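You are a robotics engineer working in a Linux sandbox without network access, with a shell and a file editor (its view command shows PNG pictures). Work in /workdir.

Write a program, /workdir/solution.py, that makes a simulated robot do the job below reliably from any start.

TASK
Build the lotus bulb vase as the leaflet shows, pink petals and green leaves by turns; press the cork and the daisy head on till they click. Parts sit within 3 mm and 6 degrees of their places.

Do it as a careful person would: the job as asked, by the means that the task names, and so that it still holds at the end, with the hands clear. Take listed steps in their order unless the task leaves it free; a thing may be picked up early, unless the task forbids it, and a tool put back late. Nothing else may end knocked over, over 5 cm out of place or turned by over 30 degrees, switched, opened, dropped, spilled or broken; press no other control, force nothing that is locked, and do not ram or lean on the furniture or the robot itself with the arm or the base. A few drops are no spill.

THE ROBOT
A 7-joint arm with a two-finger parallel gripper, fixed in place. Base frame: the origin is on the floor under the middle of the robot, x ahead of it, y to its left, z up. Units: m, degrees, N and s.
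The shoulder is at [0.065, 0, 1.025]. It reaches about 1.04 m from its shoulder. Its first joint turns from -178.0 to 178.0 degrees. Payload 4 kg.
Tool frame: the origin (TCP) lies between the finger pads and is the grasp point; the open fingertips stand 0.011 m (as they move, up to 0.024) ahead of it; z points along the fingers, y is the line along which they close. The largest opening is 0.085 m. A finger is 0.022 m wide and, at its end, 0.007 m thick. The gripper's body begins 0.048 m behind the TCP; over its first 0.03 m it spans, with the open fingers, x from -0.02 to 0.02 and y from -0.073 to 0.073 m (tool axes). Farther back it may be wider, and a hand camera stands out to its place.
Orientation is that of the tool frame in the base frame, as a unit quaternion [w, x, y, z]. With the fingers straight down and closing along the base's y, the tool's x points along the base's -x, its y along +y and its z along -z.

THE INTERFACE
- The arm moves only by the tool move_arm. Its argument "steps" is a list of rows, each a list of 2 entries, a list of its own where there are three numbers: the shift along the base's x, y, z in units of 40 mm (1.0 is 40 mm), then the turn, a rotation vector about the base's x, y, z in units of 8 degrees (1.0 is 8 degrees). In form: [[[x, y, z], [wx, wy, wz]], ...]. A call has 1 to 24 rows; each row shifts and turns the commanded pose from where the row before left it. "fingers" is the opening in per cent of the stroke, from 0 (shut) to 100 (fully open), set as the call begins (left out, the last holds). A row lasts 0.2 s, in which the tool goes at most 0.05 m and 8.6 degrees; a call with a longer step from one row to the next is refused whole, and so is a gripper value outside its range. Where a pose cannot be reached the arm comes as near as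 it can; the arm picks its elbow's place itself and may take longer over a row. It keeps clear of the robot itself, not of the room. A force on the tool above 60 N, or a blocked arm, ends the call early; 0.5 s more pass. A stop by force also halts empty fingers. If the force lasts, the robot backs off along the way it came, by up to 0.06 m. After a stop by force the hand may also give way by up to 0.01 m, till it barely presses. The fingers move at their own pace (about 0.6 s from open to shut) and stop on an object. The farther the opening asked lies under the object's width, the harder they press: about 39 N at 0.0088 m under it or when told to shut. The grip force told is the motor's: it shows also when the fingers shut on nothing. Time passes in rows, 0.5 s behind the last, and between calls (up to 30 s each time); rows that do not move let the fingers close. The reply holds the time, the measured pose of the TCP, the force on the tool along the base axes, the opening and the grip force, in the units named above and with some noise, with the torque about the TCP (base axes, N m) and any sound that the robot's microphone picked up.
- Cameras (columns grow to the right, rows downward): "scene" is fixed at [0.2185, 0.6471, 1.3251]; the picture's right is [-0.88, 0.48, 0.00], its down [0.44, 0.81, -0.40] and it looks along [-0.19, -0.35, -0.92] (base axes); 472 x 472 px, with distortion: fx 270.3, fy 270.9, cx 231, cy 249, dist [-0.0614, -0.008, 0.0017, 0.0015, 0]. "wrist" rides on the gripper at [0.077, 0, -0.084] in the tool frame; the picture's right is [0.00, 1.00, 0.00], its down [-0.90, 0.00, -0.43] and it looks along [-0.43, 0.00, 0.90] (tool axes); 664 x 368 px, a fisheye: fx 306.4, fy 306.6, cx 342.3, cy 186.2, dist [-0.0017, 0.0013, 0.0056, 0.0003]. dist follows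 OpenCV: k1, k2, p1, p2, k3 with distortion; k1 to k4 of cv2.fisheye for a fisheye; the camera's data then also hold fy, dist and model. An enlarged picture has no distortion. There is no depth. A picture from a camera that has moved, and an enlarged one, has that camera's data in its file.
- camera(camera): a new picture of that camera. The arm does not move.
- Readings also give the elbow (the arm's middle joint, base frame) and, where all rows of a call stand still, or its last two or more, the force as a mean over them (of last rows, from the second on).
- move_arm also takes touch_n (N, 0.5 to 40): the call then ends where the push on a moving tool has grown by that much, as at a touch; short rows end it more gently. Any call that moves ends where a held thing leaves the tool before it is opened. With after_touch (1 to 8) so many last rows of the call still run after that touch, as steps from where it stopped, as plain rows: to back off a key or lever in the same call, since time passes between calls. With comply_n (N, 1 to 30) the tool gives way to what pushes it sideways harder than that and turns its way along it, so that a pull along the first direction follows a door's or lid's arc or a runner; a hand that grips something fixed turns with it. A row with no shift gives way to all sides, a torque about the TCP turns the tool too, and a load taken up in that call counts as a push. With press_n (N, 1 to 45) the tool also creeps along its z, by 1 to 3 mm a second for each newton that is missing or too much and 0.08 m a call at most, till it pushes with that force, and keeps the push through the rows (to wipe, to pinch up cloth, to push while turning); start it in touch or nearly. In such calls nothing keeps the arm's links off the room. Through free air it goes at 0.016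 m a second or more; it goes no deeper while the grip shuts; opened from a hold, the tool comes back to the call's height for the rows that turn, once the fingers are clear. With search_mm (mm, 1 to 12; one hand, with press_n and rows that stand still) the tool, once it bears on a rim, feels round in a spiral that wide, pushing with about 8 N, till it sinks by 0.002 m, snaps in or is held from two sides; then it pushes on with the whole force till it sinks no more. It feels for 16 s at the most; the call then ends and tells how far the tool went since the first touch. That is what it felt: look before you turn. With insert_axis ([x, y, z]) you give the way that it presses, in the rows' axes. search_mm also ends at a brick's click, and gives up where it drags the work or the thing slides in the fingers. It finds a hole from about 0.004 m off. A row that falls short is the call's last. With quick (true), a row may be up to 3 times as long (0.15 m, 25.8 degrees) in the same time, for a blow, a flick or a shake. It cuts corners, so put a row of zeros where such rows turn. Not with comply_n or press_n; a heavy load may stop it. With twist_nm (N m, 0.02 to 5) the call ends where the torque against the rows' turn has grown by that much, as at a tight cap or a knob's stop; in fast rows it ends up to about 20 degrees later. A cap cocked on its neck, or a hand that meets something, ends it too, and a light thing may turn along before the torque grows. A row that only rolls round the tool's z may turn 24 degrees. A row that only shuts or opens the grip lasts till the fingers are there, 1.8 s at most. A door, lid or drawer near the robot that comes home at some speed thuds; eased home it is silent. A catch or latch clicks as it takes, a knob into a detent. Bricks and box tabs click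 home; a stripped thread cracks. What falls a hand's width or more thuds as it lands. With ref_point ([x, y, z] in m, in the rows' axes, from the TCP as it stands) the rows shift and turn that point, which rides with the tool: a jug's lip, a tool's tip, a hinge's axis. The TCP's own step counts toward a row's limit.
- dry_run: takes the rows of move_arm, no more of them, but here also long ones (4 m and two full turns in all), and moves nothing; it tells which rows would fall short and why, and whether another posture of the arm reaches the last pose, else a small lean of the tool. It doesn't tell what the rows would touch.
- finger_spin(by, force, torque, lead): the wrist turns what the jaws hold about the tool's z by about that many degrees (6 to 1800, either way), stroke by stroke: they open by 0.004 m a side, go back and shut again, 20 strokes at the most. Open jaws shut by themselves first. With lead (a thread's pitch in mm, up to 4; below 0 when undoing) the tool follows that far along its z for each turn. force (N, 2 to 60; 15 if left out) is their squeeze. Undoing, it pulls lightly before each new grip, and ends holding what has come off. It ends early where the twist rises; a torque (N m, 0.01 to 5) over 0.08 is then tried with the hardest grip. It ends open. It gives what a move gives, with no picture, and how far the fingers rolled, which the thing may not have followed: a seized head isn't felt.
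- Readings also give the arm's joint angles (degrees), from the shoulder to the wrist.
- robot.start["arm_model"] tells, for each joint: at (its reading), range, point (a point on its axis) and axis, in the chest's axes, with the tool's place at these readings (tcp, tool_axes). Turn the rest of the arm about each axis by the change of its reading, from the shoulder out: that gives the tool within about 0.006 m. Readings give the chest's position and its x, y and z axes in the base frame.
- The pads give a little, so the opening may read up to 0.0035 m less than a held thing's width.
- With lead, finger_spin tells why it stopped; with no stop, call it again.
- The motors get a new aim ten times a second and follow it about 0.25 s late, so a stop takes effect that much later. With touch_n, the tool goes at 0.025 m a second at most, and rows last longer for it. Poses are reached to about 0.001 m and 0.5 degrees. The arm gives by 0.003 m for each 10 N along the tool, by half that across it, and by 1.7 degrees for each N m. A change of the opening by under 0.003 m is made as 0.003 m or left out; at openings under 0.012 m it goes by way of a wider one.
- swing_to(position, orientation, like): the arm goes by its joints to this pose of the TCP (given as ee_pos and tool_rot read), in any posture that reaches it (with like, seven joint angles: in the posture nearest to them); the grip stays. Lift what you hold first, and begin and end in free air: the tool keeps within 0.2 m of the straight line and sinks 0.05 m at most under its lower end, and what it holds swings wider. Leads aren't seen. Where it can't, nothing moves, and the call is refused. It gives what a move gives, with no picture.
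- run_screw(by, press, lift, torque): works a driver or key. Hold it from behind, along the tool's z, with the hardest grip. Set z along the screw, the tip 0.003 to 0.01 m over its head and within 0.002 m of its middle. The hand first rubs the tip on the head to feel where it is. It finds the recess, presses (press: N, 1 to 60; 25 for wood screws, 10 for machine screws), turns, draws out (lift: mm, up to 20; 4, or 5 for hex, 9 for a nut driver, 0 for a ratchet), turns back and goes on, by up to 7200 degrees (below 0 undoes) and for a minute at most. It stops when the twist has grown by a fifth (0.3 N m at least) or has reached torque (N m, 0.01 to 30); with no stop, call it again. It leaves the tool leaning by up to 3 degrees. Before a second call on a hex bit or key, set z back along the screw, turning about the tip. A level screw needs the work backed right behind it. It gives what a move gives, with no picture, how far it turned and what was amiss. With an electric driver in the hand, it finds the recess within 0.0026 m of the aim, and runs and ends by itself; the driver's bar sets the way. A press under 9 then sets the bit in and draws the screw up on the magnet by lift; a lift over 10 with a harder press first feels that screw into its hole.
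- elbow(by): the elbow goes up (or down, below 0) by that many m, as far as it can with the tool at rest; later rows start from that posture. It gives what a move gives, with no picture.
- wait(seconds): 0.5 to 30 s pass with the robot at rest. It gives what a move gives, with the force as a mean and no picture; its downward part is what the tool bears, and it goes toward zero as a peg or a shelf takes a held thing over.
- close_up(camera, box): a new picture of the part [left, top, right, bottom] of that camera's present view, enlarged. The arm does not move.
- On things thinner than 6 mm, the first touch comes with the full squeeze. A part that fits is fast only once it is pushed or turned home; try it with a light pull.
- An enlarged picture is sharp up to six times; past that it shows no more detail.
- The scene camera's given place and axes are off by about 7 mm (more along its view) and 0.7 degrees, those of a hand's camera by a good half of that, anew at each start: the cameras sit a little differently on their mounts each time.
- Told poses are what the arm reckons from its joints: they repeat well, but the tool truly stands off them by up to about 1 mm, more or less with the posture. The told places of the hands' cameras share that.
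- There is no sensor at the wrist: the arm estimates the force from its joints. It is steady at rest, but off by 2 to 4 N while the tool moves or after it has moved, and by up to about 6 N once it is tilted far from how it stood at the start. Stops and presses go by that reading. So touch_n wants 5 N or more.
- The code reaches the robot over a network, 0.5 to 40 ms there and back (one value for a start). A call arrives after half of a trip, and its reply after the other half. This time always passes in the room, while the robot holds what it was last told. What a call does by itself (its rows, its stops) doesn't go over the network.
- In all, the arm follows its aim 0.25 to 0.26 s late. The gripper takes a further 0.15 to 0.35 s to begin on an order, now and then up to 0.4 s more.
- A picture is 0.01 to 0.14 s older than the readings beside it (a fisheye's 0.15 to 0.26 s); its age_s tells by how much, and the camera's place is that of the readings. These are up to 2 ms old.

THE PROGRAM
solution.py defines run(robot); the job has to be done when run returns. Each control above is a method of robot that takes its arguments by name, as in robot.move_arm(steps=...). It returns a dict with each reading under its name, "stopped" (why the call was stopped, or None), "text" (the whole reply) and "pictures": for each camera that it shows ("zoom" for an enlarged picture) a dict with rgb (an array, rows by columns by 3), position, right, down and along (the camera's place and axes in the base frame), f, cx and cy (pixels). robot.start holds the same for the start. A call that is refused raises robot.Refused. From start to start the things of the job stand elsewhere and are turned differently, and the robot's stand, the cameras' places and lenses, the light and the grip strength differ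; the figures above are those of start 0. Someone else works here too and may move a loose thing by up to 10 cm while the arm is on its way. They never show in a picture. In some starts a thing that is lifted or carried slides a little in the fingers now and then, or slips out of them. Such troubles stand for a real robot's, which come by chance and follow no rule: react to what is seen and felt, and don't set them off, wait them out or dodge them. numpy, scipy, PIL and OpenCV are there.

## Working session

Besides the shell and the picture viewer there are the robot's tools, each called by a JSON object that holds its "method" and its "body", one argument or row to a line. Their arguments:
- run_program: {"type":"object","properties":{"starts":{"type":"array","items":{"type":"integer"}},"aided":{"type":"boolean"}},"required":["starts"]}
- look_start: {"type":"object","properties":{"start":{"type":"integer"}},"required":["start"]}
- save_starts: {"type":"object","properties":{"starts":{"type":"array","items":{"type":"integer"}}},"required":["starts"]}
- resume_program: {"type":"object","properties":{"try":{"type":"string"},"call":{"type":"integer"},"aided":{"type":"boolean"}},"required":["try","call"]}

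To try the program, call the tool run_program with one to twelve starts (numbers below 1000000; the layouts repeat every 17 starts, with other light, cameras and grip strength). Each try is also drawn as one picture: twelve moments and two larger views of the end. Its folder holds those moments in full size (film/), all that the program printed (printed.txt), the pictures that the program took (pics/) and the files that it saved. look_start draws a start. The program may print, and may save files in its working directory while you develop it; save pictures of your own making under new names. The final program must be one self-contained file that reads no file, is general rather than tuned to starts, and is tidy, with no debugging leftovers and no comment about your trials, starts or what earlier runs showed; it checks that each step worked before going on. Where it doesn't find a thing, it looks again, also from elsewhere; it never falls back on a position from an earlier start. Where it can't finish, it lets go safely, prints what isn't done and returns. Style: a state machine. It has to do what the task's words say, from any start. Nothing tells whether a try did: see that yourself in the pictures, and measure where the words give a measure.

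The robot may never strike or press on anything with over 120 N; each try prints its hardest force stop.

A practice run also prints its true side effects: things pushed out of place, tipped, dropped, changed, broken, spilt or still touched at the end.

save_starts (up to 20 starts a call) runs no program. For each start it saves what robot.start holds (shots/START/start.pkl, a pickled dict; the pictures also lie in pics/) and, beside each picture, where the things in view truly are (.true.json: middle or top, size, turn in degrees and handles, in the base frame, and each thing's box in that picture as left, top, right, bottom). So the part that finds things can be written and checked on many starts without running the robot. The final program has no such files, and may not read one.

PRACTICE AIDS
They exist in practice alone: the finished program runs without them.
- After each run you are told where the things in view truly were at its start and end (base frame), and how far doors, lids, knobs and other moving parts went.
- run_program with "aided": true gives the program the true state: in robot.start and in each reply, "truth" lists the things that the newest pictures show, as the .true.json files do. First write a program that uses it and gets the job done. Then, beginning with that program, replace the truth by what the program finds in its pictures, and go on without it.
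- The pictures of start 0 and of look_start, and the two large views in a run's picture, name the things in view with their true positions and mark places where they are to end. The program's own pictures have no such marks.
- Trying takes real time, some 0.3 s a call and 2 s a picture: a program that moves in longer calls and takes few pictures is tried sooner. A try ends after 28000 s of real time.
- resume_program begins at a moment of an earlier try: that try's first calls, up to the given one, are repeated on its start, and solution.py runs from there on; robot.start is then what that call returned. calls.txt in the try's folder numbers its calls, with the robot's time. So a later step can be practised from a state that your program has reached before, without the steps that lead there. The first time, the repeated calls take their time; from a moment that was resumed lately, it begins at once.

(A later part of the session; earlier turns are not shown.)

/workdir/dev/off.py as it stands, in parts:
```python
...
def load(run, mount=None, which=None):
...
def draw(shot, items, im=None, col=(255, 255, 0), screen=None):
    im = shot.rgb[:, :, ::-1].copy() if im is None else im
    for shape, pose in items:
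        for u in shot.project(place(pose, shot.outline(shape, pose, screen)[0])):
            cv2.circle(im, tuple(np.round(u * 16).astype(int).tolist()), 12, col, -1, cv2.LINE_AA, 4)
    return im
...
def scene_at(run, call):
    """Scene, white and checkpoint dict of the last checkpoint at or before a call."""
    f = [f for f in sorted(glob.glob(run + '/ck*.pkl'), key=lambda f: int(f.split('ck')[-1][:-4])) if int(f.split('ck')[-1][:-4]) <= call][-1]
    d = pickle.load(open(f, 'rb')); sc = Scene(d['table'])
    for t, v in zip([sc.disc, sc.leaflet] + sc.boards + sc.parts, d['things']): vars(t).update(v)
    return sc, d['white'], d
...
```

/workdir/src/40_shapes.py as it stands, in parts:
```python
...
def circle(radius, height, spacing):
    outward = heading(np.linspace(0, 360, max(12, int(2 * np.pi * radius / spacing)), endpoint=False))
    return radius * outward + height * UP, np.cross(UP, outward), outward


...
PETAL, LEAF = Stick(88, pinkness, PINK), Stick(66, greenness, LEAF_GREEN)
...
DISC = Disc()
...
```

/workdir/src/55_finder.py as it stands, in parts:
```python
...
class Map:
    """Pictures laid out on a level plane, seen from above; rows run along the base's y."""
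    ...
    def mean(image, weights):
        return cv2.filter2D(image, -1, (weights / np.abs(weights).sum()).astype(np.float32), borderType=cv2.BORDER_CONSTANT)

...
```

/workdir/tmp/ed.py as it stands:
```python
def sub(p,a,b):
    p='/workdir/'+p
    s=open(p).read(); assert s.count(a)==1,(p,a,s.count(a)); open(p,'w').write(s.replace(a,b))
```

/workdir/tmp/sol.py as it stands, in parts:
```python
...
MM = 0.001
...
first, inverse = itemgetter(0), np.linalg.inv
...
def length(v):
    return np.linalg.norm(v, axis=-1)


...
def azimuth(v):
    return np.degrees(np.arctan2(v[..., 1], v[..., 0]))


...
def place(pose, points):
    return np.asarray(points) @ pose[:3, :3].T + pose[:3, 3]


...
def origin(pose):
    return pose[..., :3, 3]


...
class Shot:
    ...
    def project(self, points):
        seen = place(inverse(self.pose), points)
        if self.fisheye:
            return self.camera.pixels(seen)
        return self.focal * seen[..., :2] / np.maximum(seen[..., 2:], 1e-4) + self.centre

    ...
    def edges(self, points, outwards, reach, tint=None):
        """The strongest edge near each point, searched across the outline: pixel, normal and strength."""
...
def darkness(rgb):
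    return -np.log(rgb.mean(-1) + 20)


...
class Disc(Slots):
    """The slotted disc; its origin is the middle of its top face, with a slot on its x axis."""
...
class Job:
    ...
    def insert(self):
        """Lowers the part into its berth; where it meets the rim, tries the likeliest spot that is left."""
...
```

```bash
cd /workdir; cat src/60_planner.py; cat show.sh; grep -n -i -B12 -A6 "not where it was" runs/042_start56/log.txt | cut -c1-220 | head -120
```

```text
# ----------------------------------------------------------------------------------- planner

class Berth(namedtuple("Berth", "base local entry spare seat")):
    """A place for a part: on which thing and where on it, how far the part slides in, how far short it may be
    let go, and which of its seats in the vase this is (None for a stopover on the way there)."""

    @property
    def pose(self):
        return self.base.pose @ self.local

    @property
    def way_out(self):
        return axis_of(self.pose) if self.entry else UP


Plan = namedtuple("Plan", "grip opening hand berth release")


class Planner:
    """Chooses grips, viewpoints and paths that the arm reaches and that keep clear of everything."""
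    BACK_OFF, HEADROOM, LET_GO = 0.045, 0.16, 6 * MM
    TURNS = [hand_turn(yaw, tipped(towards, lean)) for yaw in range(0, 360, 30)
             for towards, lean in [(0, 0), *product(range(0, 360, 45), (12, 24, 36))]]

    def __init__(self, arm, camera, scene):
        self.arm, self.camera, self.scene = arm, camera, scene
        self.failed = []

    def effort(self, hands, openings, skip=(), margin=8 * MM, least=0.6 * MM):
        """How awkward each hand pose is; infinite where it is out of reach or touches something."""
        ease = self.arm.ease(hands)
        corners = hand_dots(openings[0])[::3]
        usable = (ease > 0) & ((hands[:, 2, :3] @ corners.T).min(1) + hands[:, 2, 3] > self.scene.table)
        cost = np.full(len(hands), np.inf)
        if usable.any():
            gaps = np.min([self.scene.gaps(hands[usable], opening, skip) for opening in openings], 0)
            cost[usable] = (np.clip(1 - ease[usable] / 20, 0, 1) ** 2 + (np.clip(1 - gaps / margin, 0, 1) ** 2).sum(1) +
                            np.where(gaps.min(1) < least, np.inf, 0))
        for hand in self.failed:
            cost += (length(origin(hands) - origin(hand)) < 0.05) & ((hands[:, :3, :3] * hand[:3, :3]).sum((1, 2)) > 2.95)
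        return cost

    def easiest(self, hands, opening, skip=()):
        hands = np.array(hands)
        return hands[np.argmin(self.effort(hands, (opening,), skip) + np.abs(self.arm.posture(hands)[4] - self.arm.joints[6]) / 1000)]

    def holds(self, part, grips, pose, room):
        """For each grip of a part at this pose, opened by `room`: the least effort, and the hand's pose that has it."""
        turned = np.array([pose @ yawed(angle) for angle in part.shape.turns if angle % 15 == 0])
        hands = turned @ np.array([grip.hand for grip in grips])[:, None]
        costs = np.abs(self.arm.posture(hands)[4] - self.arm.joints[6]) / 1000 + (np.maximum(lean_of(hands) - 35, 0) / 25) ** 2
        costs[self.arm.ease(hands @ frame(origin=-self.BACK_OFF * UP)) < 0] = np.inf
        for width in {grip.width for grip in grips}:
            some = np.isfinite(costs) & [[grip.width == width] for grip in grips]
            costs[some] += self.effort(hands[some], (width + room, width), (part,))
        return costs.min(1), hands[np.arange(len(grips)), costs.argmin(1)]

    def plan(self, part, seats, stopovers, hold=None):
        """How to take a part to one of its seats, or to one of the `stopovers()` from which it can be taken there.

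        `hold` is the grip in which it already is, if any.
        """
        grips = part.shape.grips + (hold,) * (hold is not None)
        own = np.array([np.inf if grip is hold else grip.cost for grip in grips])
        take, hands, room = np.where(np.isinf(own), 0, np.inf), [None] * len(grips), 0.0
        for room in (14 * MM, 8 * MM, 4 * MM) * (hold is None):
            take, hands = self.holds(part, grips, part.pose, room)
            take += own
            if np.isfinite(take.min()):
                break

        def place_in(berth):
            return self.holds(part, grips, shifted(berth.pose, berth.spare * berth.way_out), self.LET_GO)

        berths, places = list(seats), [place_in(berth) for berth in seats]
        costs = np.array([cost for cost, _ in places]).reshape(-1, len(grips))
        if not seats or (take + costs).min() > (own + costs).min() + 4.5:
            berths += stopovers()
            places += [place_in(berth) for berth in berths[len(seats):]]
            costs = np.array([cost for cost, _ in places])
        onward = np.array([np.inf if seats and berth.seat is None else 0.0 for berth in berths])
        for _ in range(2):
            finish = (costs + onward[:, None]).min(0)
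            onward = np.minimum(onward, 1 + (costs + own + finish).min(1))
        total = take + costs + onward[:, None]
        if not np.isfinite(total.min()):
            raise OutOfGrasp(f"there is no way to move the {part.name}")
        to, by = np.unravel_index(total.argmin(), total.shape)
        room = min(room, 6 * MM) if grips[by].sink.any() else room
        return Plan(grips[by], min(grips[by].width + room, STROKE), hands[by], berths[to], places[to][1][by])

    def resting_places(self, part):
        spot, middle = self.free_spot(part), frame(origin=-part.shape.middle(frame()))
        poses = [frame(resting(yaw, tilt, twist), spot) @ middle for tilt, twist, sunk in part.shape.rests if not sunk
                 for yaw in range(0, 360, 30 if tilt % 180 else 360)]
        return [Berth(self.scene.ground, self.scene.dropped(part.shape, pose), 0, 4 * MM, None) for pose in poses]

    def stick_stands(self, part):
        """The free slots of the petal board, and the rails, across which a stick lies with room for the fingers under it."""
        (holder, rails), depth = self.scene.boards, Board.SLOT_DEPTH * MM
        middle = frame(origin=-part.shape.middle(frame()))
        return ([Berth(holder, along(mouth, -depth), depth, 0, None) for mouth in self.scene.free_mouths(holder)] +
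                [Berth(rails, frame(resting(yaw, 90, 90), BRIDGE) @ middle, 0, 0, None) for yaw in (-15, 0, 15, 165, 180, 195)])

    def landing(self, part, held):
        """The hand's pose above a free spot that holds a part as nearly at rest as the hand can turn it."""
        scene, shape, spot = self.scene, part.shape, self.free_spot(part)
        poses = [frame(rotation) @ held for rotation in self.TURNS]
        poses = [scene.dropped(shape, shifted(pose, spot - shape.middle(pose))) for pose in poses]
        hands = np.array([shifted(pose, 0.02 * UP) for pose in poses]) @ inverse(held)
        topple = np.array([gap(scene.laid(shape, pose), pose)[1] for pose in poses])
        return hands[np.argmin(self.effort(hands, (self.arm.opening,), (part,), margin=0.03) + topple / 20 + lean_of(hands) / 60)]

    def free_spot(self, part):
        """The place on a board that has the most level room round it."""
        grid = np.array(list(product(np.arange(-0.1, 0.101, 0.01), np.arange(-0.11, 0.111, 0.01), [Board.THICKNESS * MM])))
        spots = np.concatenate([place(board.pose, grid) for board in self.scene.boards if board.pose is not None])
        room = np.zeros(len(spots))
        for radius in np.arange(0.005, 0.06, 0.005):
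            floor = self.scene.floor(spots[:, None] + radius * heading(np.arange(0, 360, 15)))
            room[(np.abs(floor - spots[:, 2:]).max(1) < MM) & (room > radius - 0.006)] = radius
        others = np.concatenate([thing.balls() for thing in self.scene.known([part])])
        apart = (length(spots[:, None, :2] - others[:, :2]) - others[:, 3]).min(1)
        reach = length((spots - self.arm.shoulder)[:, :2])
        return spots[np.argmax(3 * np.minimum(room, apart) + np.minimum(apart, 0.1) - 0.2 * np.abs(reach - 0.52))]

    def drag(self, part):
        """Two poses of the shut hand between which its tip drags a part to where it is easier to take."""
        scene, shape, balls = self.scene, part.shape, part.balls()
        ball = balls[np.argmax(balls[:, 2] + balls[:, 3] - 0.5 * length(balls[:, :3] - shape.middle(part.pose)))]
        hands = []
        for rotation in self.TURNS:
            dots = hand_dots(0) @ rotation.T
            hands.append(frame(rotation, ball[:3] + ball[3] * UP - dots[dots[:, 2] < dots[:, 2].min() + 0.1 * MM].mean(0)))
        costs = self.effort(np.array(hands), (0,), (part,)) + lean_of(np.array(hands)) / 10
        hands, costs = np.array(hands)[np.argsort(costs)[:24]], np.sort(costs)[:24]
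        away = unit((origin(scene.disc.pose) - self.arm.shoulder) * [1, 1, 0])
        brink = min(shape.middle(part.pose) @ away, *[origin(board.pose) @ away - 0.07 for board in scene.boards])
        sunk, room = max(scene.sunk(shape, part.pose), 0), min(scene.room_for(part, part.pose), 2 * MM)
        own, best = [grip.cost for grip in shape.grips], (np.inf,)
        for way, distance in product(heading(np.arange(0, 360, 15)), (0.025, 0.05, 0.08)):
            path = [shifted(part.pose, share * distance * way) for share in np.linspace(0.125, 1, 8)]
            if shape.middle(path[-1]) @ away > brink and all(
                    scene.sunk(shape, pose) < sunk + MM and scene.room_for(part, pose) > room - MM for pose in path):
                take = min((self.holds(part, shape.grips, scene.laid(shape, path[-1]), 8 * MM)[0] + own).min(), 15)
                ends = [frame(origin=share * distance * way) @ hands for share in (0.5, 1)]
                total = costs + sum(self.effort(end, (0,), (part,)) for end in ends) / 2 + take + 20 * distance
                best = min(best, (total.min(), hands[total.argmin()], ends[1][total.argmin()]), key=first)
        if np.isinf(best[0]):
            raise Setback(f"there is no way to drag the {part.name}")
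        return best[1:]

    def viewpoint(self, points, distance, slant, avoid=(), skip=()):
        """A hand pose that shows the points from about `slant` degrees off the vertical, and not from where `avoid` are."""
        point, sight = points.mean(0), self.camera.mount[:3, :3] @ turn([1, 0, 0], 12) @ UP
        hands = np.array([frame(r, point - r @ (origin(self.camera.mount) + distance * sight)) for r in self.TURNS])
        eyes = origin(hands @ self.camera.mount)
        cost = self.effort(hands, (STROKE,), margin=0.02, least=0.012) + ((between(eyes - point, UP) - slant) / 15) ** 2
        cost += np.abs(self.arm.posture(hands)[4] - self.arm.joints[6]) / 200 + lean_of(hands) / 60
        for eye in avoid:
            cost += 3 * np.clip(1 - between(eyes - point, eye - point) / (1.5 * slant + 10), 0, 1)
        if np.isinf(cost.min()):
            raise Setback("there is no place to look from")
        screen = self.scene.screen(*skip)
        return hands[min(np.argsort(cost)[:60], key=lambda index: cost[index] + 5 * screen(points, eyes[index]).mean())]

    def sweep(self, start, end):
        """Closely spaced hand poses on an arc round the shoulder, with the last joint staying in its range."""
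        ends = [origin(pose) - self.arm.shoulder for pose in (start, end)]
        bearings = azimuth(ends[0]) + np.array([0, wrap(azimuth(ends[1]) - azimuth(ends[0]))])
        rolls = [self.arm.posture(pose)[4] for pose in (start, end)]
        rolls = [roll if abs(roll) < 172 else self.arm.joints[6] + wrap(roll - self.arm.joints[6]) for roll in rolls]
        yaws = [bearing + roll + wrap(hand_yaw(pose) - bearing - roll) for pose, bearing, roll in zip((start, end), bearings, rolls)]
        count = int(max(gap(start, end)[0] / 0.011, (abs(yaws[1] - yaws[0]) + between(axis_of(start), axis_of(end))) / 2.2)) + 2
        table = np.array([[length(e[:2]), e[2], bearing, yaw, *-axis_of(pose)]
                          for e, bearing, yaw, pose in zip(ends, bearings, yaws, (start, end))])
        return np.array([frame(hand_turn(row[3], unit(row[4:])), self.arm.shoulder + row[0] * heading(row[2]) + row[1] * UP)
                         for row in np.linspace(*table, count)])

    def climbs(self, pose, height):
        """Ways from a pose up to a height: straight, drawn towards the shoulder, and with less lean."""
        inward = unit((self.arm.shoulder - origin(pose)) * [1, 1, 0])
        for pull, upright in ((0, 0), (0, 0.8), (0.7, 0), (0.35, 3)):
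            rotation = hand_turn(hand_yaw(pose), unit(upright * UP - axis_of(pose)))
            yield self.sweep(pose, frame(rotation, origin(pose) + max(height - pose[2, 3], 0) * (UP + pull * inward)))

    def route(self, start, goal, margin, skip, load):
        """A clear way up, across and down, as a list of legs; a load is kept low and an empty hand high."""
        ends = np.array([start, goal])
        needed = np.minimum(self.scene.gaps(ends, self.arm.opening, skip, load).min(0) - 0.7 * MM, margin)
        lowest = self.scene.table + (0 if len(load) or gap(start, goal)[0] < 0.04 else self.HEADROOM)

        def clear(leg):
            return (self.arm.ease(leg).min() > min(self.arm.ease(ends).min(), 0) - 3 and
                    (self.scene.gaps(leg, self.arm.opening, skip, load) > needed).all())

        for height in max(origin(ends)[:, 2].min(), lowest) + np.arange(0, 0.3, 0.025):
            for up, down in product(*[filter(clear, self.climbs(pose, height)) for pose in ends]):
                across = self.sweep(up[-1], down[-1])
                if clear(across):
                    return [up, across, down[::-1]]
        return []

    def way_to(self, goal, skip, load):
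        """Hand poses through free air, if need be by way of a high, upright one or with less room to spare."""
        arm = self.arm
        bearing = azimuth(origin(arm.aim) + origin(goal) - 2 * arm.shoulder)
        home = frame(hand_turn(bearing), (arm.shoulder + 0.5 * heading(bearing)) * [1, 1, 0] + (self.scene.table + 0.3) * UP)
        for margin, stops in product((12 * MM, 4 * MM), ([arm.aim, goal], [arm.aim, home, goal])):
            routes = [self.route(a, b, margin, skip, load) for a, b in zip(stops, stops[1:])]
            if all(routes):
                return [pose for leg in chain(*routes) for pose in leg[::-3][::-1] if gap(leg[0], pose) > (1e-6, 1e-3)] + [goal]
        return None

    def travel(self, goal, skip=(), load=np.zeros((0, 4))):
        arm, way = self.arm, self.way_to(goal, skip, load)
        arrived = way is not None and arm.follow(way)
        if arrived:
            arm.raise_elbow()
            if gap(arm.pose, goal)[0] > 3 * MM or gap(arm.pose, goal)[1] > 2:
                arm.follow([goal], step=0.01)
        if not arrived or gap(arm.pose, goal)[0] > 4 * MM or gap(arm.pose, goal)[1] > 3:
            self.failed.append(goal)
            raise Setback(f"the hand did not get where it should ({arm.stopped or 'no way there'})")
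#!/bin/bash
# show.sh RUN from_regex [n]: compact log (settling moves left out)
sed -n "/$2/,\$p" /workdir/runs/$1/log.txt | sed -e "s/stopped in row \([0-9]*\): the force on the tool changed by as much as was asked/TOUCH \1/" -e "s/{'touch_n': \([0-9]*\)}/t\1/" -e 's/ cpu [0-9]*//' -e 's/  */ /g' | awk '/^ at /{printf "%s",$0; next}{printf "\n%s",$0}' | grep -v " t9 .*| | " | cut -c1-190 | head -${3:-60}
574-   disc 0.00 [ 0. -0.  0.] mm [-0. -0.  0.] deg shot 71
575-   disc 0.00 [ 0. -0.  0.] mm [-0. -0.  0.] deg shot 71
576-   disc 0.00 [0. 0. 0.] mm [-0. -0.  0.] deg shot 71
577-   disc 0.00 [0. 0. 0.] mm [-0. -0.  0.] deg shot 71
578-   disc 0.00 [ 0. -0.  0.] mm [-0. -0.  0.] deg shot 71
579-   disc 0.00 [ 0. -0.  0.] mm [-0. -0.  0.] deg shot 71
580-   disc 0.00 [-0. -0.  0.] mm [-0. -0.  0.] deg shot 71
581-   disc 0.00 [ 0. -0.  0.] mm [-0. -0.  0.] deg shot 71
582-   disc 0.00 [ 0. -0.  0.] mm [-0. -0.  0.] deg shot 71
583-   disc 0.00 [-0. -0.  0.] mm [-0. -0.  0.] deg shot 71
584-   disc 0.00 [-0.  0. -0.] mm [-0. -0.  0.] deg shot 71
585-   disc 0.00 [ 0. -0. -0.] mm [-0. -0.  0.] deg shot 71
586:RECOVER petal #507 cpu 54 the disc is not where it was
587-   short 27.61
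588-FIND_DISC petal #507 cpu 54
589-BACK_OUT petal #511 cpu 55
590-   plan w18 cost 0.00 lean -1->6 roll 4->4 final ('disc', 0) [ 0.1 -6.1 58.1] pitch 19 open 18 cpu 55
591-CARRY petal #512 cpu 55
592-   measure petal 0.96/0.85 [-0.02  0.05  0.  ] mm [ 0.  -0.   0.3] deg shot 75
--
630-   disc 0.00 [ 0. -0.  0.] mm [-0. -0.  0.] deg shot 76
631-   disc 0.00 [ 0. -0.  0.] mm [-0. -0.  0.] deg shot 76
632-   disc 0.00 [0. 0. 0.] mm [-0. -0.  0.] deg shot 76
633-   disc 0.00 [0. 0. 0.] mm [-0. -0.  0.] deg shot 76
634-   disc 0.00 [ 0. -0.  0.] mm [-0. -0.  0.] deg shot 76
635-   disc 0.00 [ 0. -0.  0.] mm [-0. -0.  0.] deg shot 76
636-   disc 0.00 [-0. -0.  0.] mm [-0. -0.  0.] deg shot 76
637-   disc 0.00 [ 0. -0.  0.] mm [-0. -0.  0.] deg shot 76
638-   disc 0.00 [ 0. -0.  0.] mm [-0. -0.  0.] deg shot 76
639-   disc 0.00 [-0. -0.  0.] mm [-0. -0.  0.] deg shot 76
640-   disc 0.00 [-0.  0. -0.] mm [-0. -0.  0.] deg shot 76
641-   disc 0.00 [ 0. -0. -0.] mm [-0. -0.  0.] deg shot 76
642:RECOVER petal #518 cpu 56 the disc is not where it was
643-   short 27.60
644-FIND_DISC petal #518 cpu 56
645-BACK_OUT petal #522 cpu 57
646-   plan w18 cost 0.00 lean -1->6 roll 3->3 final ('disc', 0) [ 0.1 -6.2 58.1] pitch 19 open 18 cpu 57
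647-CARRY petal #523 cpu 57
648-   measure petal 0.91/0.76 [0.02 0.77 0.25] mm [-0.   0.1 -0.2] deg shot 80
--
686-   disc 0.00 [ 0. -0.  0.] mm [-0. -0.  0.] deg shot 81
687-   disc 0.00 [ 0. -0.  0.] mm [-0. -0.  0.] deg shot 81
688-   disc 0.00 [0. 0. 0.] mm [-0. -0.  0.] deg shot 81
689-   disc 0.00 [0. 0. 0.] mm [-0. -0.  0.] deg shot 81
690-   disc 0.00 [ 0. -0.  0.] mm [-0. -0.  0.] deg shot 81
691-   disc 0.00 [ 0. -0.  0.] mm [-0. -0.  0.] deg shot 81
692-   disc 0.00 [-0. -0.  0.] mm [-0. -0.  0.] deg shot 81
693-   disc 0.00 [ 0. -0.  0.] mm [-0. -0.  0.] deg shot 81
694-   disc 0.00 [ 0. -0.  0.] mm [-0. -0.  0.] deg shot 81
695-   disc 0.00 [-0. -0.  0.] mm [-0. -0.  0.] deg shot 81
696-   disc 0.00 [-0.  0. -0.] mm [-0. -0.  0.] deg shot 81
697-   disc 0.00 [ 0. -0. -0.] mm [-0. -0.  0.] deg shot 81
698:RECOVER petal #529 cpu 58 the disc is not where it was
699-   short 28.13
700-FIND_DISC petal #529 cpu 58
701-BACK_OUT petal #533 cpu 59
702-   plan w18 cost 0.00 lean -1->19 roll 104->104 final ('petal board', None) [-0.  -6.9 57.8] pitch 19 open 18 cpu 60
703-CARRY petal #534 cpu 60
704-   measure petal 0.89/0.80 [ 0.19 -0.24  0.02] mm [-0.5 -0.3  0.2] deg shot 85
```

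```bash
cd /workdir; sed -n 130,214p src/30_camera.py; grep -n -A28 "^class Slots" src/40_shapes.py; ls runs/042_start56 | head -5; ls runs/042_start56 | grep -E "07[01]"
```

```text
            pixels = np.moveaxis(np.mgrid[2:self.size[1]:6, 2:self.size[0]:6][::-1], 0, -1)
            seen = self.sees(self.eye + self.ray(pixels.reshape(-1, 2)), 2 * MM).reshape(pixels.shape[:2])
            self.mask = cv2.resize(seen.astype(np.float32), tuple(self.size.tolist()), interpolation=cv2.INTER_NEAREST)
            self.mask[-3:], self.mask[:, -3:] = 0, 0
        return self.mask

    def edges(self, points, outwards, reach, tint=None):
        """The strongest edge near each point, searched across the outline: pixel, normal and strength."""
        pixels = self.project(points)
        normal = unit(outwards)
        offsets = np.arange(-reach - 1, reach + 1.01, 0.5)
        line = pixels[:, None] + offsets[:, None] * normal[:, None]
        beside = 1.5 * normal[:, None, ::-1] * [1, -1]
        slope = np.inf
        for image in [self.image] + self.echoes:
            colours = np.mean([self.sample(line + side * beside, image) for side in (-1, 0, 1)], 0)
            if tint is None:
                slope = np.minimum(slope, length(colours[:, 2:] - colours[:, :-2]))
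            else:
                slope = np.minimum(slope, 100 * np.maximum(tint(colours[:, :-2]) - tint(colours[:, 2:]), 0))
        offsets = offsets[1:-1]
        peaks = (slope[:, 1:-1] >= slope[:, :-2]) & (slope[:, 1:-1] >= slope[:, 2:])
        merit = np.sqrt(slope[:, 1:-1]) * peaks * np.exp(-0.5 * (offsets[1:-1] / reach) ** 2)
        best, rows = np.argmax(merit, 1) + 1, np.arange(len(points))
        before, top, after = slope[rows, best - 1], slope[rows, best], slope[rows, best + 1]
        offset = offsets[best] + 0.5 * np.clip(0.5 * (before - after) / np.minimum(before - 2 * top + after, -1e-6), -1, 1)
        return pixels + offset[:, None] * normal, normal, top * (merit.max(1) > 0)

    def outline(self, shape, pose, screen=None):
        """The shape's visible edge points in its own frame, and the picture directions across them."""
        points, tangents, outwards = shape.outline(place(inverse(pose), self.eye))
        seen = self.sees(place(pose, points))
        if screen is not None:
            seen &= ~screen(place(pose, points), self.eye)
        points, tangents, outwards = points[seen], tangents[seen], outwards[seen]
        pixels = self.project(place(pose, points))
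        across = unit(self.project(place(pose, points + 1e-4 * tangents)) - pixels)[:, ::-1] * [1, -1]
        side = ((self.project(place(pose, points + 1e-4 * outwards)) - pixels) * across).sum(1)
        return points, across * np.where(side < 0, -1, 1)[:, None]


def fit(shape, guess, shots, slack, about=None, screen=None, reaches=(2.0, 1.0, 0.5, 0.3)):
    """Moves a shape until its outline lies on the pictures' edges.

    `slack` is how far the guess may be off: mm along, then degrees round, the axes of the frame `about`.
    `screen(points, eye)` tells which points other things hide.  `reaches` are the search widths in mm.
    Returns the pose and the share of the outline that was found.
    """
    about = guess if about is None else about
    held = inverse(about) @ guess
    stiffness = 1 / np.r_[np.multiply(slack[:3], MM), np.radians(slack[3:]), 0.05 * MM] ** 2
    change, support = np.zeros(7), 0.0

    def moved(by):
        return about @ frame(spin(by[3:6]), by[:3]) @ held

    for reach in reaches:
        found, total, pose = [], 0, moved(change)
        for shot in shots:
            points, across = shot.outline(shape, pose, screen)
            total += len(points)
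            if len(points):
                scale = shot.scale(origin(pose)) * MM
                pixels, normal, strength = shot.edges(place(pose, points), across, max(reach * scale, 2.5),
                                                      shape.tint if reach > 0.6 else None)
                keep = strength > 3.0
                found.append((shot, points[keep], pixels[keep], normal[keep], max(scale, 4.0)))
        if sum(len(f[1]) for f in found) < 12:
            return guess, 0.0

        def misses(by):
            """In mm across the outline; the last entry of `by` lets all edges lie a little outside it."""
            return by[6] / MM + np.concatenate([((shot.project(place(moved(by), points)) - pixels) * normal).sum(1) / scale
                                                for shot, points, pixels, normal, scale in found])

        miss = misses(change)
        slopes = np.stack([(misses(change + nudge) - miss) / 1e-5 for nudge in 1e-5 * np.eye(7)], 1)
        step = np.zeros(7)
        for spread in reach * np.array([0.8, 0.5, 0.3, 0.2, 0.2]):
            weight = 0.1 / spread ** 2 / (1 + ((miss + slopes @ step) / spread) ** 2) ** 2
            step = -np.linalg.solve(slopes.T @ (slopes * weight[:, None]) + np.diag(stiffness),
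                                    slopes.T @ (weight * miss) + stiffness * change)
        change = change + step
        support = np.sum(np.abs(miss + slopes @ step) < 0.2) / total
    return moved(change), support
246:class Slots(Shape):
247-    """Slots for sticks; each mouth is a pose with its x axis along the slot."""
248-    tint = staticmethod(darkness)
249-
250-    def __init__(self, mouths):
251-        self.mouths, pieces = mouths, []
252-        for mouth, sign in product(mouths, (-1, 1)):
253-            beside, out = MM * mouth[:3, :2].T
254-            side, end = origin(mouth) + sign * 1.32 * out, origin(mouth) + sign * 9.33 * beside
255-            pieces.append(line(side - 8.5 * beside, side + 8.5 * beside, sign * unit(out), 1.5 * MM))
256-            pieces.append(line(end - 0.6 * out, end + 0.6 * out, sign * unit(beside), 0.39 * MM))
257-        self.edges = joined(pieces)
258-
259-    def outline(self, eye):
260-        return self.edges
261-
262-
263-class Disc(Slots):
264-    """The slotted disc; its origin is the middle of its top face, with a slot on its x axis."""
265-    RADIUS, THICKNESS, HUB, SLOT_RADIUS, SLOT_DEPTH, SLANT = 75 * MM, 20 * MM, 8 * MM, 50 * MM, 14 * MM, 23.0
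266-    turns = np.arange(0, 360, 45)
267-
268-    def __init__(self):
269-        super().__init__([yawed(way - 90, self.SLOT_RADIUS * heading(way)) for way in range(0, 360, 45)])
270-        self.solids = [prism(circle(self.RADIUS, 0, 1)[0]), prism(circle(18 * MM, self.HUB, 1)[0])]
271-        self.seats = [along(mouth @ frame(turn([1, 0, 0], -self.SLANT)), -self.SLOT_DEPTH) for mouth in self.mouths]
272-
273-
274-class Board(Shape):
calls.txt
ck047.pkl
ck071.pkl
ck095.pkl
ck1014.pkl
ck071.pkl
held070.pkl
o070_petal.jpg
shot070.pkl
shot071.pkl
```

```bash
cd /workdir; cat dev/off.py; python3 - <<'E'
import pickle,cv2,numpy as np
ims=[]
for n in (71,76):
    d=pickle.load(open('/workdir/runs/042_start56/shot%03d.pkl'%n,'rb'))
    ims.append(cv2.imdecode(d['rgb'],1)[:,:,::-1])
cv2.imwrite('/workdir/tmp/a.jpg',np.hstack(ims))
E
```

```text
# offline helpers: load saved shots as Shot objects
import sys, glob, pickle, types, time
src = ''.join(open(f).read() for f in sorted(glob.glob('/workdir/src/*.py')))
open('/workdir/tmp/sol.py', 'w').write(src); sys.path.insert(0, '/workdir/tmp')
from sol import *
import sol
np.set_printoptions(precision=2, suppress=True, linewidth=200)
class FakeCam(Camera):
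    def __init__(s, mount): s.mount = mount; s.lens = None
def load(run, mount=None, which=None):
    cam = FakeCam(mount); shots = {}
    for f in sorted(glob.glob(run + '/shot*.pkl')):
        n = int(f[-7:-4])
        d = pickle.load(open(f, 'rb'))
        if d['lens']: cam.lens = d['lens']
        if which is not None and n not in which: continue
        s = Shot.__new__(Shot); s.rgb = cv2.imdecode(d['rgb'], 1); s.n = n
        s.camera = cam if mount is not None else FakeCam(d['mount']); s.camera.lens = cam.lens
        s.image = cv2.GaussianBlur(s.rgb.astype(np.float32), (0, 0), 0.9); s.size = np.array(s.rgb.shape[1::-1])
        for k in ('fisheye', 'focal', 'centre', 'hand', 'opening'): setattr(s, k, d[k])
        s.extra = d; s.mask = None; s.echoes = []; shots[n] = s
    return shots
def draw(shot, items, im=None, col=(255, 255, 0), screen=None):
    im = shot.rgb[:, :, ::-1].copy() if im is None else im
    for shape, pose in items:
        for u in shot.project(place(pose, shot.outline(shape, pose, screen)[0])):
            cv2.circle(im, tuple(np.round(u * 16).astype(int).tolist()), 12, col, -1, cv2.LINE_AA, 4)
    return im
def mont(ims, cols, size, out='/workdir/tmp/m.png', labels=None):
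    ims = [np.clip(a, 0, 255).astype(np.uint8) for a in ims]; ims = [a if a.ndim == 3 else cv2.cvtColor(a, cv2.COLOR_GRAY2BGR) for a in ims]
    ims = [cv2.resize(a, None, fx=size / max(a.shape[:2]), fy=size / max(a.shape[:2]), interpolation=cv2.INTER_AREA) for a in ims]
    H = max(a.shape[0] for a in ims); W = max(a.shape[1] for a in ims); M = np.zeros(((len(ims) + cols - 1) // cols * H, cols * W, 3), np.uint8)
    for i, a in enumerate(ims):
        if labels: cv2.putText(a, str(labels[i]), (4, 14), 0, .5, (255, 0, 255), 1)
        M[i // cols * H:i // cols * H + a.shape[0], i % cols * W:i % cols * W + a.shape[1]] = a
    cv2.imwrite(out, M)
def scene_at(run, call):
    """Scene, white and checkpoint dict of the last checkpoint at or before a call."""
    f = [f for f in sorted(glob.glob(run + '/ck*.pkl'), key=lambda f: int(f.split('ck')[-1][:-4])) if int(f.split('ck')[-1][:-4]) <= call][-1]
    d = pickle.load(open(f, 'rb')); sc = Scene(d['table'])
    for t, v in zip([sc.disc, sc.leaflet] + sc.boards + sc.parts, d['things']): vars(t).update(v)
    return sc, d['white'], d
class _R: pass
def job_at(run, call):
    """A Job without a robot, in the state of a checkpoint."""
    r = _R(); r.start = pickle.load(open('/workdir/shots/0/start.pkl', 'rb')); job = Job(r)
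    sc, white, d = scene_at(run, call)
    for t, v in zip([job.scene.disc, job.scene.leaflet] + job.scene.boards + job.scene.parts, d['things']): vars(t).update(v)
    job.scene.table = d['table']; job.camera.mount = d['mount']; job.lookout.white = white; job.arm.shoulder = d['shoulder']; job.arm.links = d['links']
    job.arm.aim = job.arm.pose = d['aim']; job.arm.joints[6] = job.arm.posture(d['aim'])[4]
    for i, s in d['seated'].items(): job.seated[job.scene.parts[i]] = next(b for b in job.free_seats(job.scene.parts[i].name) if b.seat == s)
    return job
```

View /workdir/tmp/a.jpg

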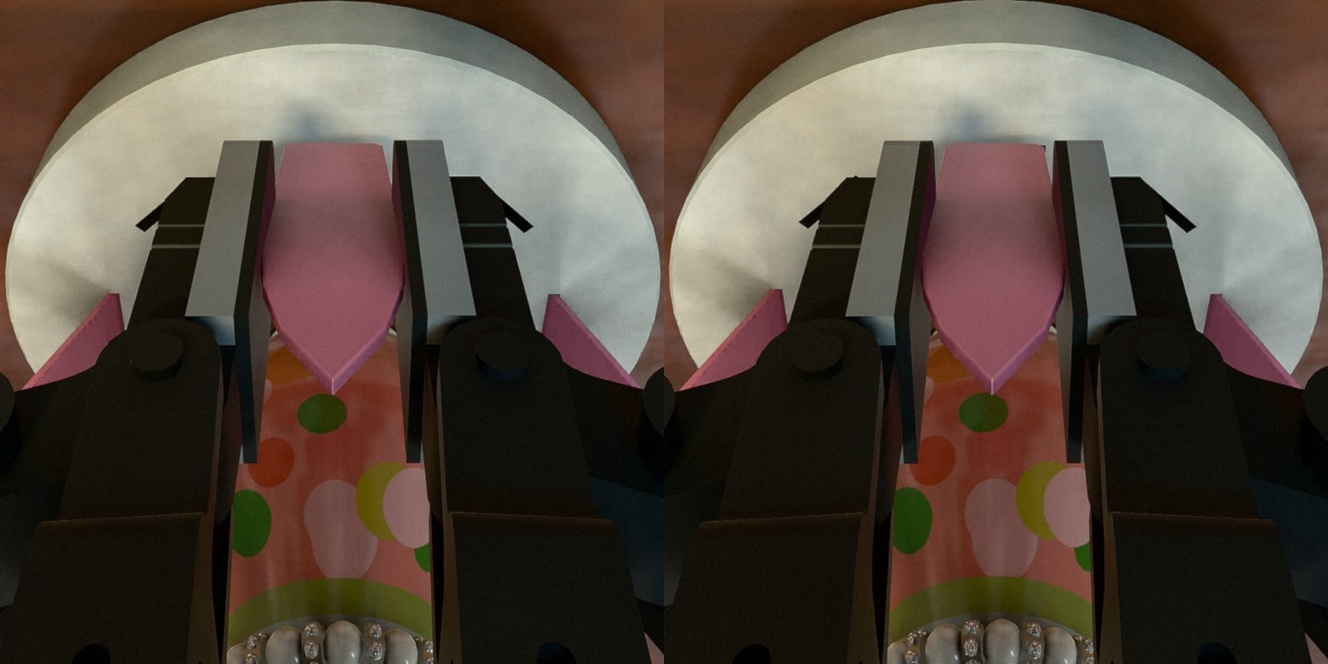

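```bash
cd /workdir; grep -n -A32 "^class Stick" src/40_shapes.py; sed -n 520,546p runs/042_start56/log.txt | cut -c1-200 | grep -v "disc 0.00"; cat > tmp/h.py <<'E'
import sys; sys.path.insert(0,'/workdir/dev')
from off import *
run='/workdir/runs/042_start56'
sc,white,d=scene_at(run,505)
sh=load(run,which=[70,71])
name,h0,h1=pickle.load(open(run+'/held070.pkl','rb'))
s=sh[71]
im=s.rgb[:,:,::-1].copy()
pts=DISC.edges[0]
for u in s.project(place(sc.disc.pose,pts)): cv2.circle(im,tuple(np.round(u).astype(int).tolist()),1,(0,255,0),-1)
im=draw(s,[(PETAL,s.hand@h1)],im)
cv2.imwrite('/workdir/tmp/a.jpg',im)
print(h1, inverse(h1))
E
python3 tmp/h.py
```

```text
208:class Stick(Shape):
209-    """A petal or leaf: x across its width, y through its thickness, z from its foot to its tip."""
210-    turns = np.array([0, 180])
211-    rests, patch = [(0, 90, 10), (2.7, 90, 10), (90, 90, 0)], (0, 16, 0.08)
212-
213-    def __init__(self, size, tint, colour, sunk=0):
214-        self.tint = tint
215-        self.above = lru_cache(None)(lambda sunk: Stick(size, tint, colour, sunk))
216-        self.marks = [(colour, MM * np.array(list(product((-5, 0, 5), [0], np.linspace(16, size - 14, 6)))))]
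217-        side = ([(9, sunk)] if sunk else [(7.4, 0), (9, 1.6)]) + [(9, size - 32), (7.8, size - 21), (5.5, size - 10.5), (0, size)]
218-        self.corners = np.array([(x, 0, z) for x, z in side + [(-x, z) for x, z in side[-2::-1]]]) * [0.99, 1, 1] * MM
219-        widths, heights = zip(*side)
220-        self.balls = np.array([(share * (np.interp(z, heights, widths) - 1), 0, z, 1)
221-                               for z in np.linspace(1, size - 2, size // 5) for share in (-1, 0, 1)]) * MM
222-
223-    def outline(self, eye):
224-        front = np.array([0, np.sign(eye[1]) * MM, 0])
225-        pieces = []
226-        for a, b in zip(self.corners, np.roll(self.corners, -1, 0)):
227-            outward = unit(np.cross([0, 1, 0], b - a))
228-            face = -front if outward @ (eye - a) > 0 else front
229-            pieces.append(line(a + face, b + face, outward, 0.6 * MM if a[2] == b[2] else 1.5 * MM))
230-        return joined(pieces)
231-
232-    def allow_corners(self, *heights):
233-        """Adds the grips for a stick that lies on one face, with a corner of the fingertips reaching past the other.
234-
235-        Where there is no room under the stick, the corners are pressed on the floor, which holds less well.
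236-        """
237-        deep = [(slant, 5, 1.0) for slant in (-60, -50, -40, -30, -15, 15, 30, 45)]
238-        shallow = [(-40, -1, 7.0), (-25, -1, 3.0), (-12, -1, 3.5), (12, -1, 3.5), (25, -1, 3.0), (40, -1, 7.0)]
239-        for height, (slant, depth, cost), sign in product(heights, deep + shallow, (-1, 1)):
240-            rotation = turn(UP, 90) @ turn([0, 1, 0], sign * (90 + slant)) @ hand_turn(0)
     #485 8 {'touch_n': 9} z838.1 F [0.3, -0.6, -0.5] w17.9 29.0 |  | 
       at [-0.   0.2 12.2] aim [-0.  0.]
     #486 15 {'touch_n': 5} z827.2 F [0.9, -1.2, 0.4] w17.9 29.4 | stopped in row 14: the force on the tool changed by as much as was asked | 
       at [-0.2  0.4  1.3] aim [-0.  0.]
     #488 4 {'touch_n': 6} z827.1 F [0.1, -1.5, 5.4] w17.9 29.4 |  | 
       at [0.1 0.4 1.2] aim [-0.2  0.4]
RELEASE petal #488 cpu 52
   short 1.22
APPROACH petal #491 cpu 52
   plan w18 cost 0.92 lean 20->5 roll 104->3 final ('disc', 0) [-0.  -6.2 57. ] pitch 20 open 32 cpu 52
   confirm petal True 0.92/0.85 [296.1 502.  811.5] tilt 2.6 moved [ 2.9 -1.8 -1.4] shot 68
GRASP petal #496 cpu 52
     #498 5 {'touch_n': 7} z827.9 F [-1.1, -1.2, 0.6] w32.0 0.0 |  | 
     #499 3 {'touch_n': 7} z825.4 F [-0.3, -0.6, -1.6] w32.0 0.0 |  | 
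     #500 3 {'fingers': 10.588235294117649} z825.7 F [-0.2, 0.0, -1.0] w17.9 23.1 |  | 
CARRY petal #501 cpu 52
   measure petal 0.96/0.88 [-0.03  0.47  0.  ] mm [ 0.6  0.  -0.5] deg shot 70
[[-0.01  0.94  0.33 -0.01]
 [ 1.    0.01  0.   -0.  ]
 [-0.    0.33 -0.94  0.06]
 [ 0.    0.    0.    1.  ]] [[-0.01  1.   -0.    0.  ]
 [ 0.94  0.01  0.33 -0.01]
 [ 0.33  0.   -0.94  0.06]
 [ 0.    0.    0.    1.  ]]
```

View /workdir/tmp/a.jpg

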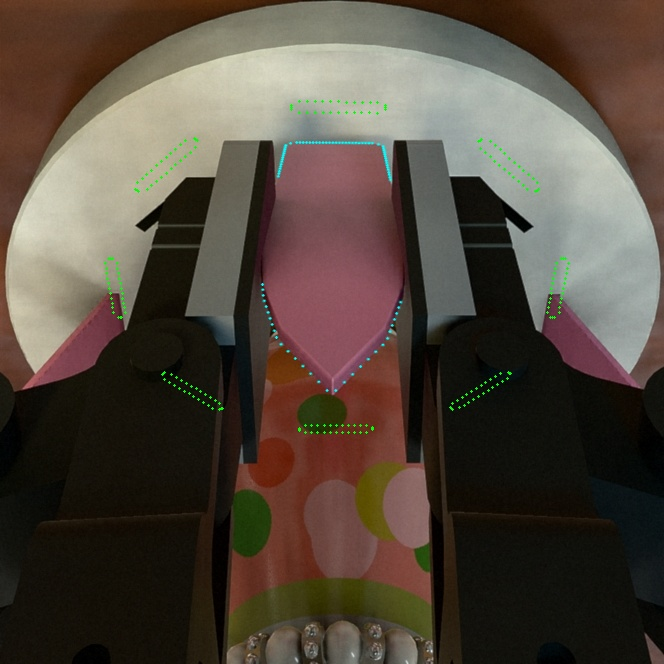

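```bash
cd /workdir; sed -n 1,75p src/55_finder.py; python3 - <<'E'
import pickle,cv2,numpy as np
ims=[]
for n in (72,73):
    d=pickle.load(open('/workdir/runs/042_start56/shot%03d.pkl'%n,'rb'))
    im=cv2.imdecode(d['rgb'],1)[:,:,::-1]
    ims.append(cv2.resize(im,None,fx=368/im.shape[0],fy=368/im.shape[0]))
cv2.imwrite('/workdir/tmp/a.jpg',np.hstack(ims))
E
```

```text
# ------------------------------------------------------------------------------------ finding

Sighting = namedtuple("Sighting", "merit pose")


def likeness(rgb, white, colour):
    """From 0 to 1, how well each pixel lies in a colour's ranges."""
    red, green, blue = np.moveaxis(np.log((rgb + 6) / (white + 6)), -1, 0)
    margins = [np.minimum(value - low, high - value) / softness
               for value, (low, high), softness in zip((red - green, green - blue, green), colour, (0.04, 0.06, 0.2))]
    return np.clip(0.5 + np.min(margins, 0), 0, 1).astype(np.float32)


class Map:
    """Pictures laid out on a level plane, seen from above; rows run along the base's y."""

    def __init__(self, shots, middle, half, step):
        self.step = step
        offsets = np.arange(-half, half, step)
        self.points = middle + np.stack([*np.meshgrid(offsets, offsets), np.zeros((len(offsets),) * 2)], -1)
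        weights, total = 1e-6, 0.0
        for shot in shots:
            pixels = shot.project(self.points)
            weight = shot.sample(pixels, shot.unhidden()) * (0.3 / length(self.points - shot.eye)) ** 6
            weights, total = weights + weight, total + weight[..., None] * shot.sample(pixels)
        self.seen = (weights > 2e-6).astype(np.float32)
        self.rgb = (total / weights[..., None]).astype(np.float32)

    def stencil(self, half):
        offsets = np.arange(-int(half / self.step), int(half / self.step) + 1) * self.step
        return np.stack([*np.meshgrid(offsets, offsets), np.zeros((len(offsets),) * 2)], -1)

    @staticmethod
    def mean(image, weights):
        return cv2.filter2D(image, -1, (weights / np.abs(weights).sum()).astype(np.float32), borderType=cv2.BORDER_CONSTANT)

    def best_stamp(self, image, patches, yaws, allowed=1.0):
        """Where a set of rectangles (x0, x1, y0, y1, sign) matches an image best."""
        signed, best = (2 * image - 1) * self.seen, Sighting(-np.inf, None)
        stencil = self.stencil(np.abs(patches)[:, :4].max() * 1.45)
        for yaw in yaws:
            x, y, _ = np.moveaxis(stencil @ turn(UP, yaw), -1, 0)
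            inside = [(x > x0) & (x < x1) & (y > y0) & (y < y1) for x0, x1, y0, y1, _ in patches]
            merit = allowed * self.mean(signed, sum(patch[4] * mask / mask.sum() for patch, mask in zip(patches, inside)))
            if merit.max() > best.merit:
                best = Sighting(merit.max(), yawed(yaw, self.points.reshape(-1, 3)[merit.argmax()]))
        return best


def spot_disc(shot, middle, half, heights):
    """The place that looks most like eight dark slots on an even face."""
    best = Sighting(0.0, None)
    for height in heights:
        above = Map([shot], np.r_[middle[:2], height], half, 2 * MM)
        dark, stencil = darkness(above.rgb), above.stencil(Disc.RADIUS)
        off = np.abs(length(stencil) - Disc.SLOT_RADIUS)
        ring, face = np.exp(-0.5 * (off / (1.5 * MM)) ** 2), (off > 6 * MM) & (off < 20 * MM)
        wave = [above.mean(dark, ring * part(np.radians(8 * azimuth(stencil)))) for part in (np.cos, np.sin)]
        rough = np.sqrt(np.maximum(above.mean(dark ** 2, face) - above.mean(dark, face) ** 2, 0))
        merit = np.hypot(*wave) / (rough + 0.1) * (above.mean(above.seen, face) > 0.9)
        at = np.unravel_index(merit.argmax(), merit.shape)
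        if merit[at] > best.merit:
            best = Sighting(merit[at], yawed(np.degrees(np.arctan2(wave[1][at], wave[0][at])) / 8, above.points[at]))
    return best


def spot_boards(shots, scene, white):
    above = Map(shots, origin(scene.disc.pose) + (Board.THICKNESS * MM - Disc.THICKNESS) * UP, 0.6, 4 * MM)
    wood, allowed = likeness(above.rgb, white, PALE_WOOD), 1.0
    patches = [(-0.12, 0.12, -0.12, 0.12, 4), (-0.15, -0.13, -0.12, 0.12, -1), (0.13, 0.15, -0.12, 0.12, -1),
               (-0.12, 0.12, -0.15, -0.13, -1), (-0.12, 0.12, 0.13, 0.15, -1)]
    found = []
    for _ in scene.boards:
```

View /workdir/tmp/a.jpg

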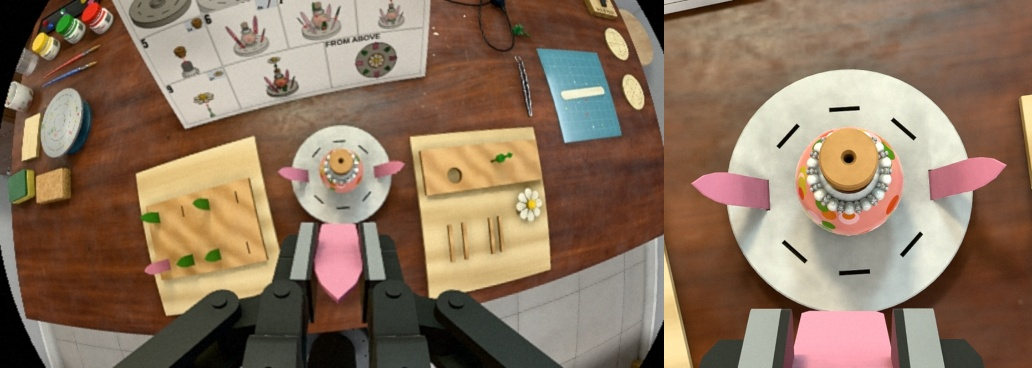

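```bash
cd /workdir; cat tmp/ed.py; sed -n 1,60p src/40_shapes.py; grep -n "def circle" -A10 src/*.py; ls runs | tail -12; ls runs/042_start56 | grep -v -E "^(shot|o[0-9]|ck|held)"
```

```text
def sub(p,a,b):
    p='/workdir/'+p
    s=open(p).read(); assert s.count(a)==1,(p,a,s.count(a)); open(p,'w').write(s.replace(a,b))


# ------------------------------------------------------------------------------------ shapes
# Sizes are written in mm.  Every shape stands on its own z axis.

# The hand's pose in the part's frame, the width held, how awkward it is, and a shift (tool axes) that presses it on the floor.
Grip = namedtuple("Grip", "hand width cost sink", defaults=[np.zeros(3)])

# Colours, as ranges of log(red / green), log(green / blue) and log(green), measured against the disc's white.
PINK = ((0.33, 1.1), (-0.4, 0.04), (-1.8, 0.1))
LEAF_GREEN = ((-2.0, 0.07), (0.8, 3.0), (-1.8, 0.1))
STEM_GREEN = ((-2.5, -0.6), (0.6, 3.0), (-1.8, 0.2))
YELLOW = ((0.08, 0.32), (1.0, 3.5), (-0.9, 0.5))
TAN = ((0.245, 0.44), (0.45, 1.3), (-1.6, 0.1))
SALMON = ((0.18, 0.55), (-0.08, 0.16), (-0.75, 0.5))
WHITE = ((-0.1, 0.09), (-0.12, 0.15), (-1.0, 0.6))
BLACK = ((-1.5, 1.5), (-1.5, 1.5), (-5.0, -1.7))
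PALE_WOOD = ((0.06, 0.32), (0.18, 0.6), (-0.8, 0.5))


def pinkness(rgb):
    return (0.5 * (rgb[..., 0] + rgb[..., 2]) - rgb[..., 1]) / (rgb.mean(-1) + 10)


def greenness(rgb):
    return (rgb[..., 1] - 0.7 * rgb[..., 0] - 0.3 * rgb[..., 2]) / (rgb.mean(-1) + 10)


def darkness(rgb):
    return -np.log(rgb.mean(-1) + 20)


def line(a, b, outward, spacing):
    count = max(1, int(length(b - a) / spacing))
    share = (np.arange(count)[:, None] + 0.5) / count
    return a + share * (b - a), np.tile(unit(b - a), (count, 1)), np.tile(outward, (count, 1))


def circle(radius, height, spacing):
    outward = heading(np.linspace(0, 360, max(12, int(2 * np.pi * radius / spacing)), endpoint=False))
    return radius * outward + height * UP, np.cross(UP, outward), outward


def polygon(corners, spacing):
    """The sides of a level polygon whose corners run anticlockwise."""
    return [line(a, b, unit(np.cross(b - a, UP)), spacing) for a, b in zip(corners, np.roll(corners, -1, 0))]


def joined(pieces):
    return [np.concatenate(column) for column in zip(*pieces)]


def core(radius, *heights):
    """Points in and round the axis, for a shape's marks."""
    return MM * np.concatenate([np.r_[[height * UP], radius * heading(np.arange(0, 360, 60)) + height * UP]
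                                for height in heights])


def beads(points, radius):
    return np.c_[points, np.full(len(points), radius)]
src/40_shapes.py:39:def circle(radius, height, spacing):
src/40_shapes.py-40-    outward = heading(np.linspace(0, 360, max(12, int(2 * np.pi * radius / spacing)), endpoint=False))
src/40_shapes.py-41-    return radius * outward + height * UP, np.cross(UP, outward), outward
src/40_shapes.py-42-
src/40_shapes.py-43-
src/40_shapes.py-44-def polygon(corners, spacing):
src/40_shapes.py-45-    """The sides of a level polygon whose corners run anticlockwise."""
src/40_shapes.py-46-    return [line(a, b, unit(np.cross(b - a, UP)), spacing) for a, b in zip(corners, np.roll(corners, -1, 0))]
src/40_shapes.py-47-
src/40_shapes.py-48-
src/40_shapes.py-49-def joined(pieces):
040_start59
040_start70
040_start71
041_start52
042_start56
042_start60
042_start61
042_start69
042_start75
042_start87
043_start56
044_start61
calls.txt
film
film.png
log.txt
pics
printed.txt
solution.py
```

```bash
cd /workdir; cat > tmp/e1.py <<'E'
import sys; sys.path.insert(0,'/workdir/tmp')
from ed import sub
sub('src/55_finder.py','''def spot_boards(''','''def spot_rim(shot, middle, half):
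    """The middle of the circle of the disc's size that has edges along it the most, whatever stands inside it."""
    above = Map([shot], middle, half, MM)
    down, right = np.gradient(cv2.GaussianBlur(darkness(above.rgb), (0, 0), 1.0))
    edges = (right + 1j * down) ** 2 / (right ** 2 + down ** 2 + 0.02 ** 2) * cv2.erode(above.seen, np.ones((9, 9)))
    stencil = above.stencil(Disc.RADIUS + 3 * MM)
    ring = np.exp(-0.5 * ((length(stencil) - Disc.RADIUS) / MM) ** 2 + 2j * np.radians(azimuth(stencil)))
    return above.points.reshape(-1, 3)[(above.mean(edges.real, ring.real) + above.mean(edges.imag, ring.imag)).argmax()]


def spot_boards(''')
E
python3 tmp/e1.py; cat > tmp/h.py <<'E'
import sys; sys.path.insert(0,'/workdir/dev')
from off import *
import os
for run in sorted(glob.glob('/workdir/runs/04[02]_*'))+sorted(glob.glob('/workdir/runs/037_*')):
    fs=sorted(glob.glob(run+'/shot*.pkl'))
    n=int(fs[-1][-7:-4])
    for k in [n]+([72] if run.endswith('042_start56') else []):
        s=load(run,which=[k])[k]
        if not s.fisheye: continue
        sc,white,d=scene_at(run,505 if k==72 else 99999)
        out=[]
        for off in ((0,0),(0.07,0.05),(-0.1,0)):
            t=time.time()
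            p=spot_rim(s,origin(sc.disc.pose)+[*off,0],0.2)
            out.append((p-origin(sc.disc.pose))[:2]*1000)
        print(run[-12:],k,*out,'%.1f'%(time.time()-t))
E
python3 tmp/h.py
```

```text
/040_start52 121 [0. 2.] [0. 2.] [0. 2.] 0.0
/040_start55 116 [-1.  1.] [-1.  1.] [-1.  1.] 0.0
/040_start58 107 [3. 0.] [3. 0.] [3. 0.] 0.1
/040_start59 133 [0. 2.] [0. 2.] [0. 2.] 0.0
/040_start70 56 [0. 1.] [0. 1.] [0. 1.] 0.0
/040_start71 298 [-1.  0.] [-1.  0.] [-1.  0.] 0.0
/042_start56 155 [0. 1.] [0. 1.] [0. 1.] 0.0
/042_start56 72 [-7. -5.] [-7. -5.] [-7. -5.] 0.0
/042_start60 119 [0. 3.] [0. 3.] [0. 3.] 0.0
/042_start61 125 [0. 2.] [0. 2.] [0. 2.] 0.0
/042_start69 133 [1. 1.] [1. 1.] [1. 1.] 0.0
/042_start75 138 [-2.  0.] [-2.  0.] [-2.  0.] 0.0
/042_start87 112 [-1.  0.] [-1.  0.] [-1.  0.] 0.0
/037_start51 109 [-1.  0.] [-1.  0.] [-1.  0.] 0.0
/037_start53 86 [0. 1.] [0. 1.] [0. 1.] 0.0Traceback (most recent call last):
  File "/workdir/tmp/h.py", line 6, in <module>
    n=int(fs[-1][-7:-4])
          ~~^^^^
IndexError: list index out of range
```

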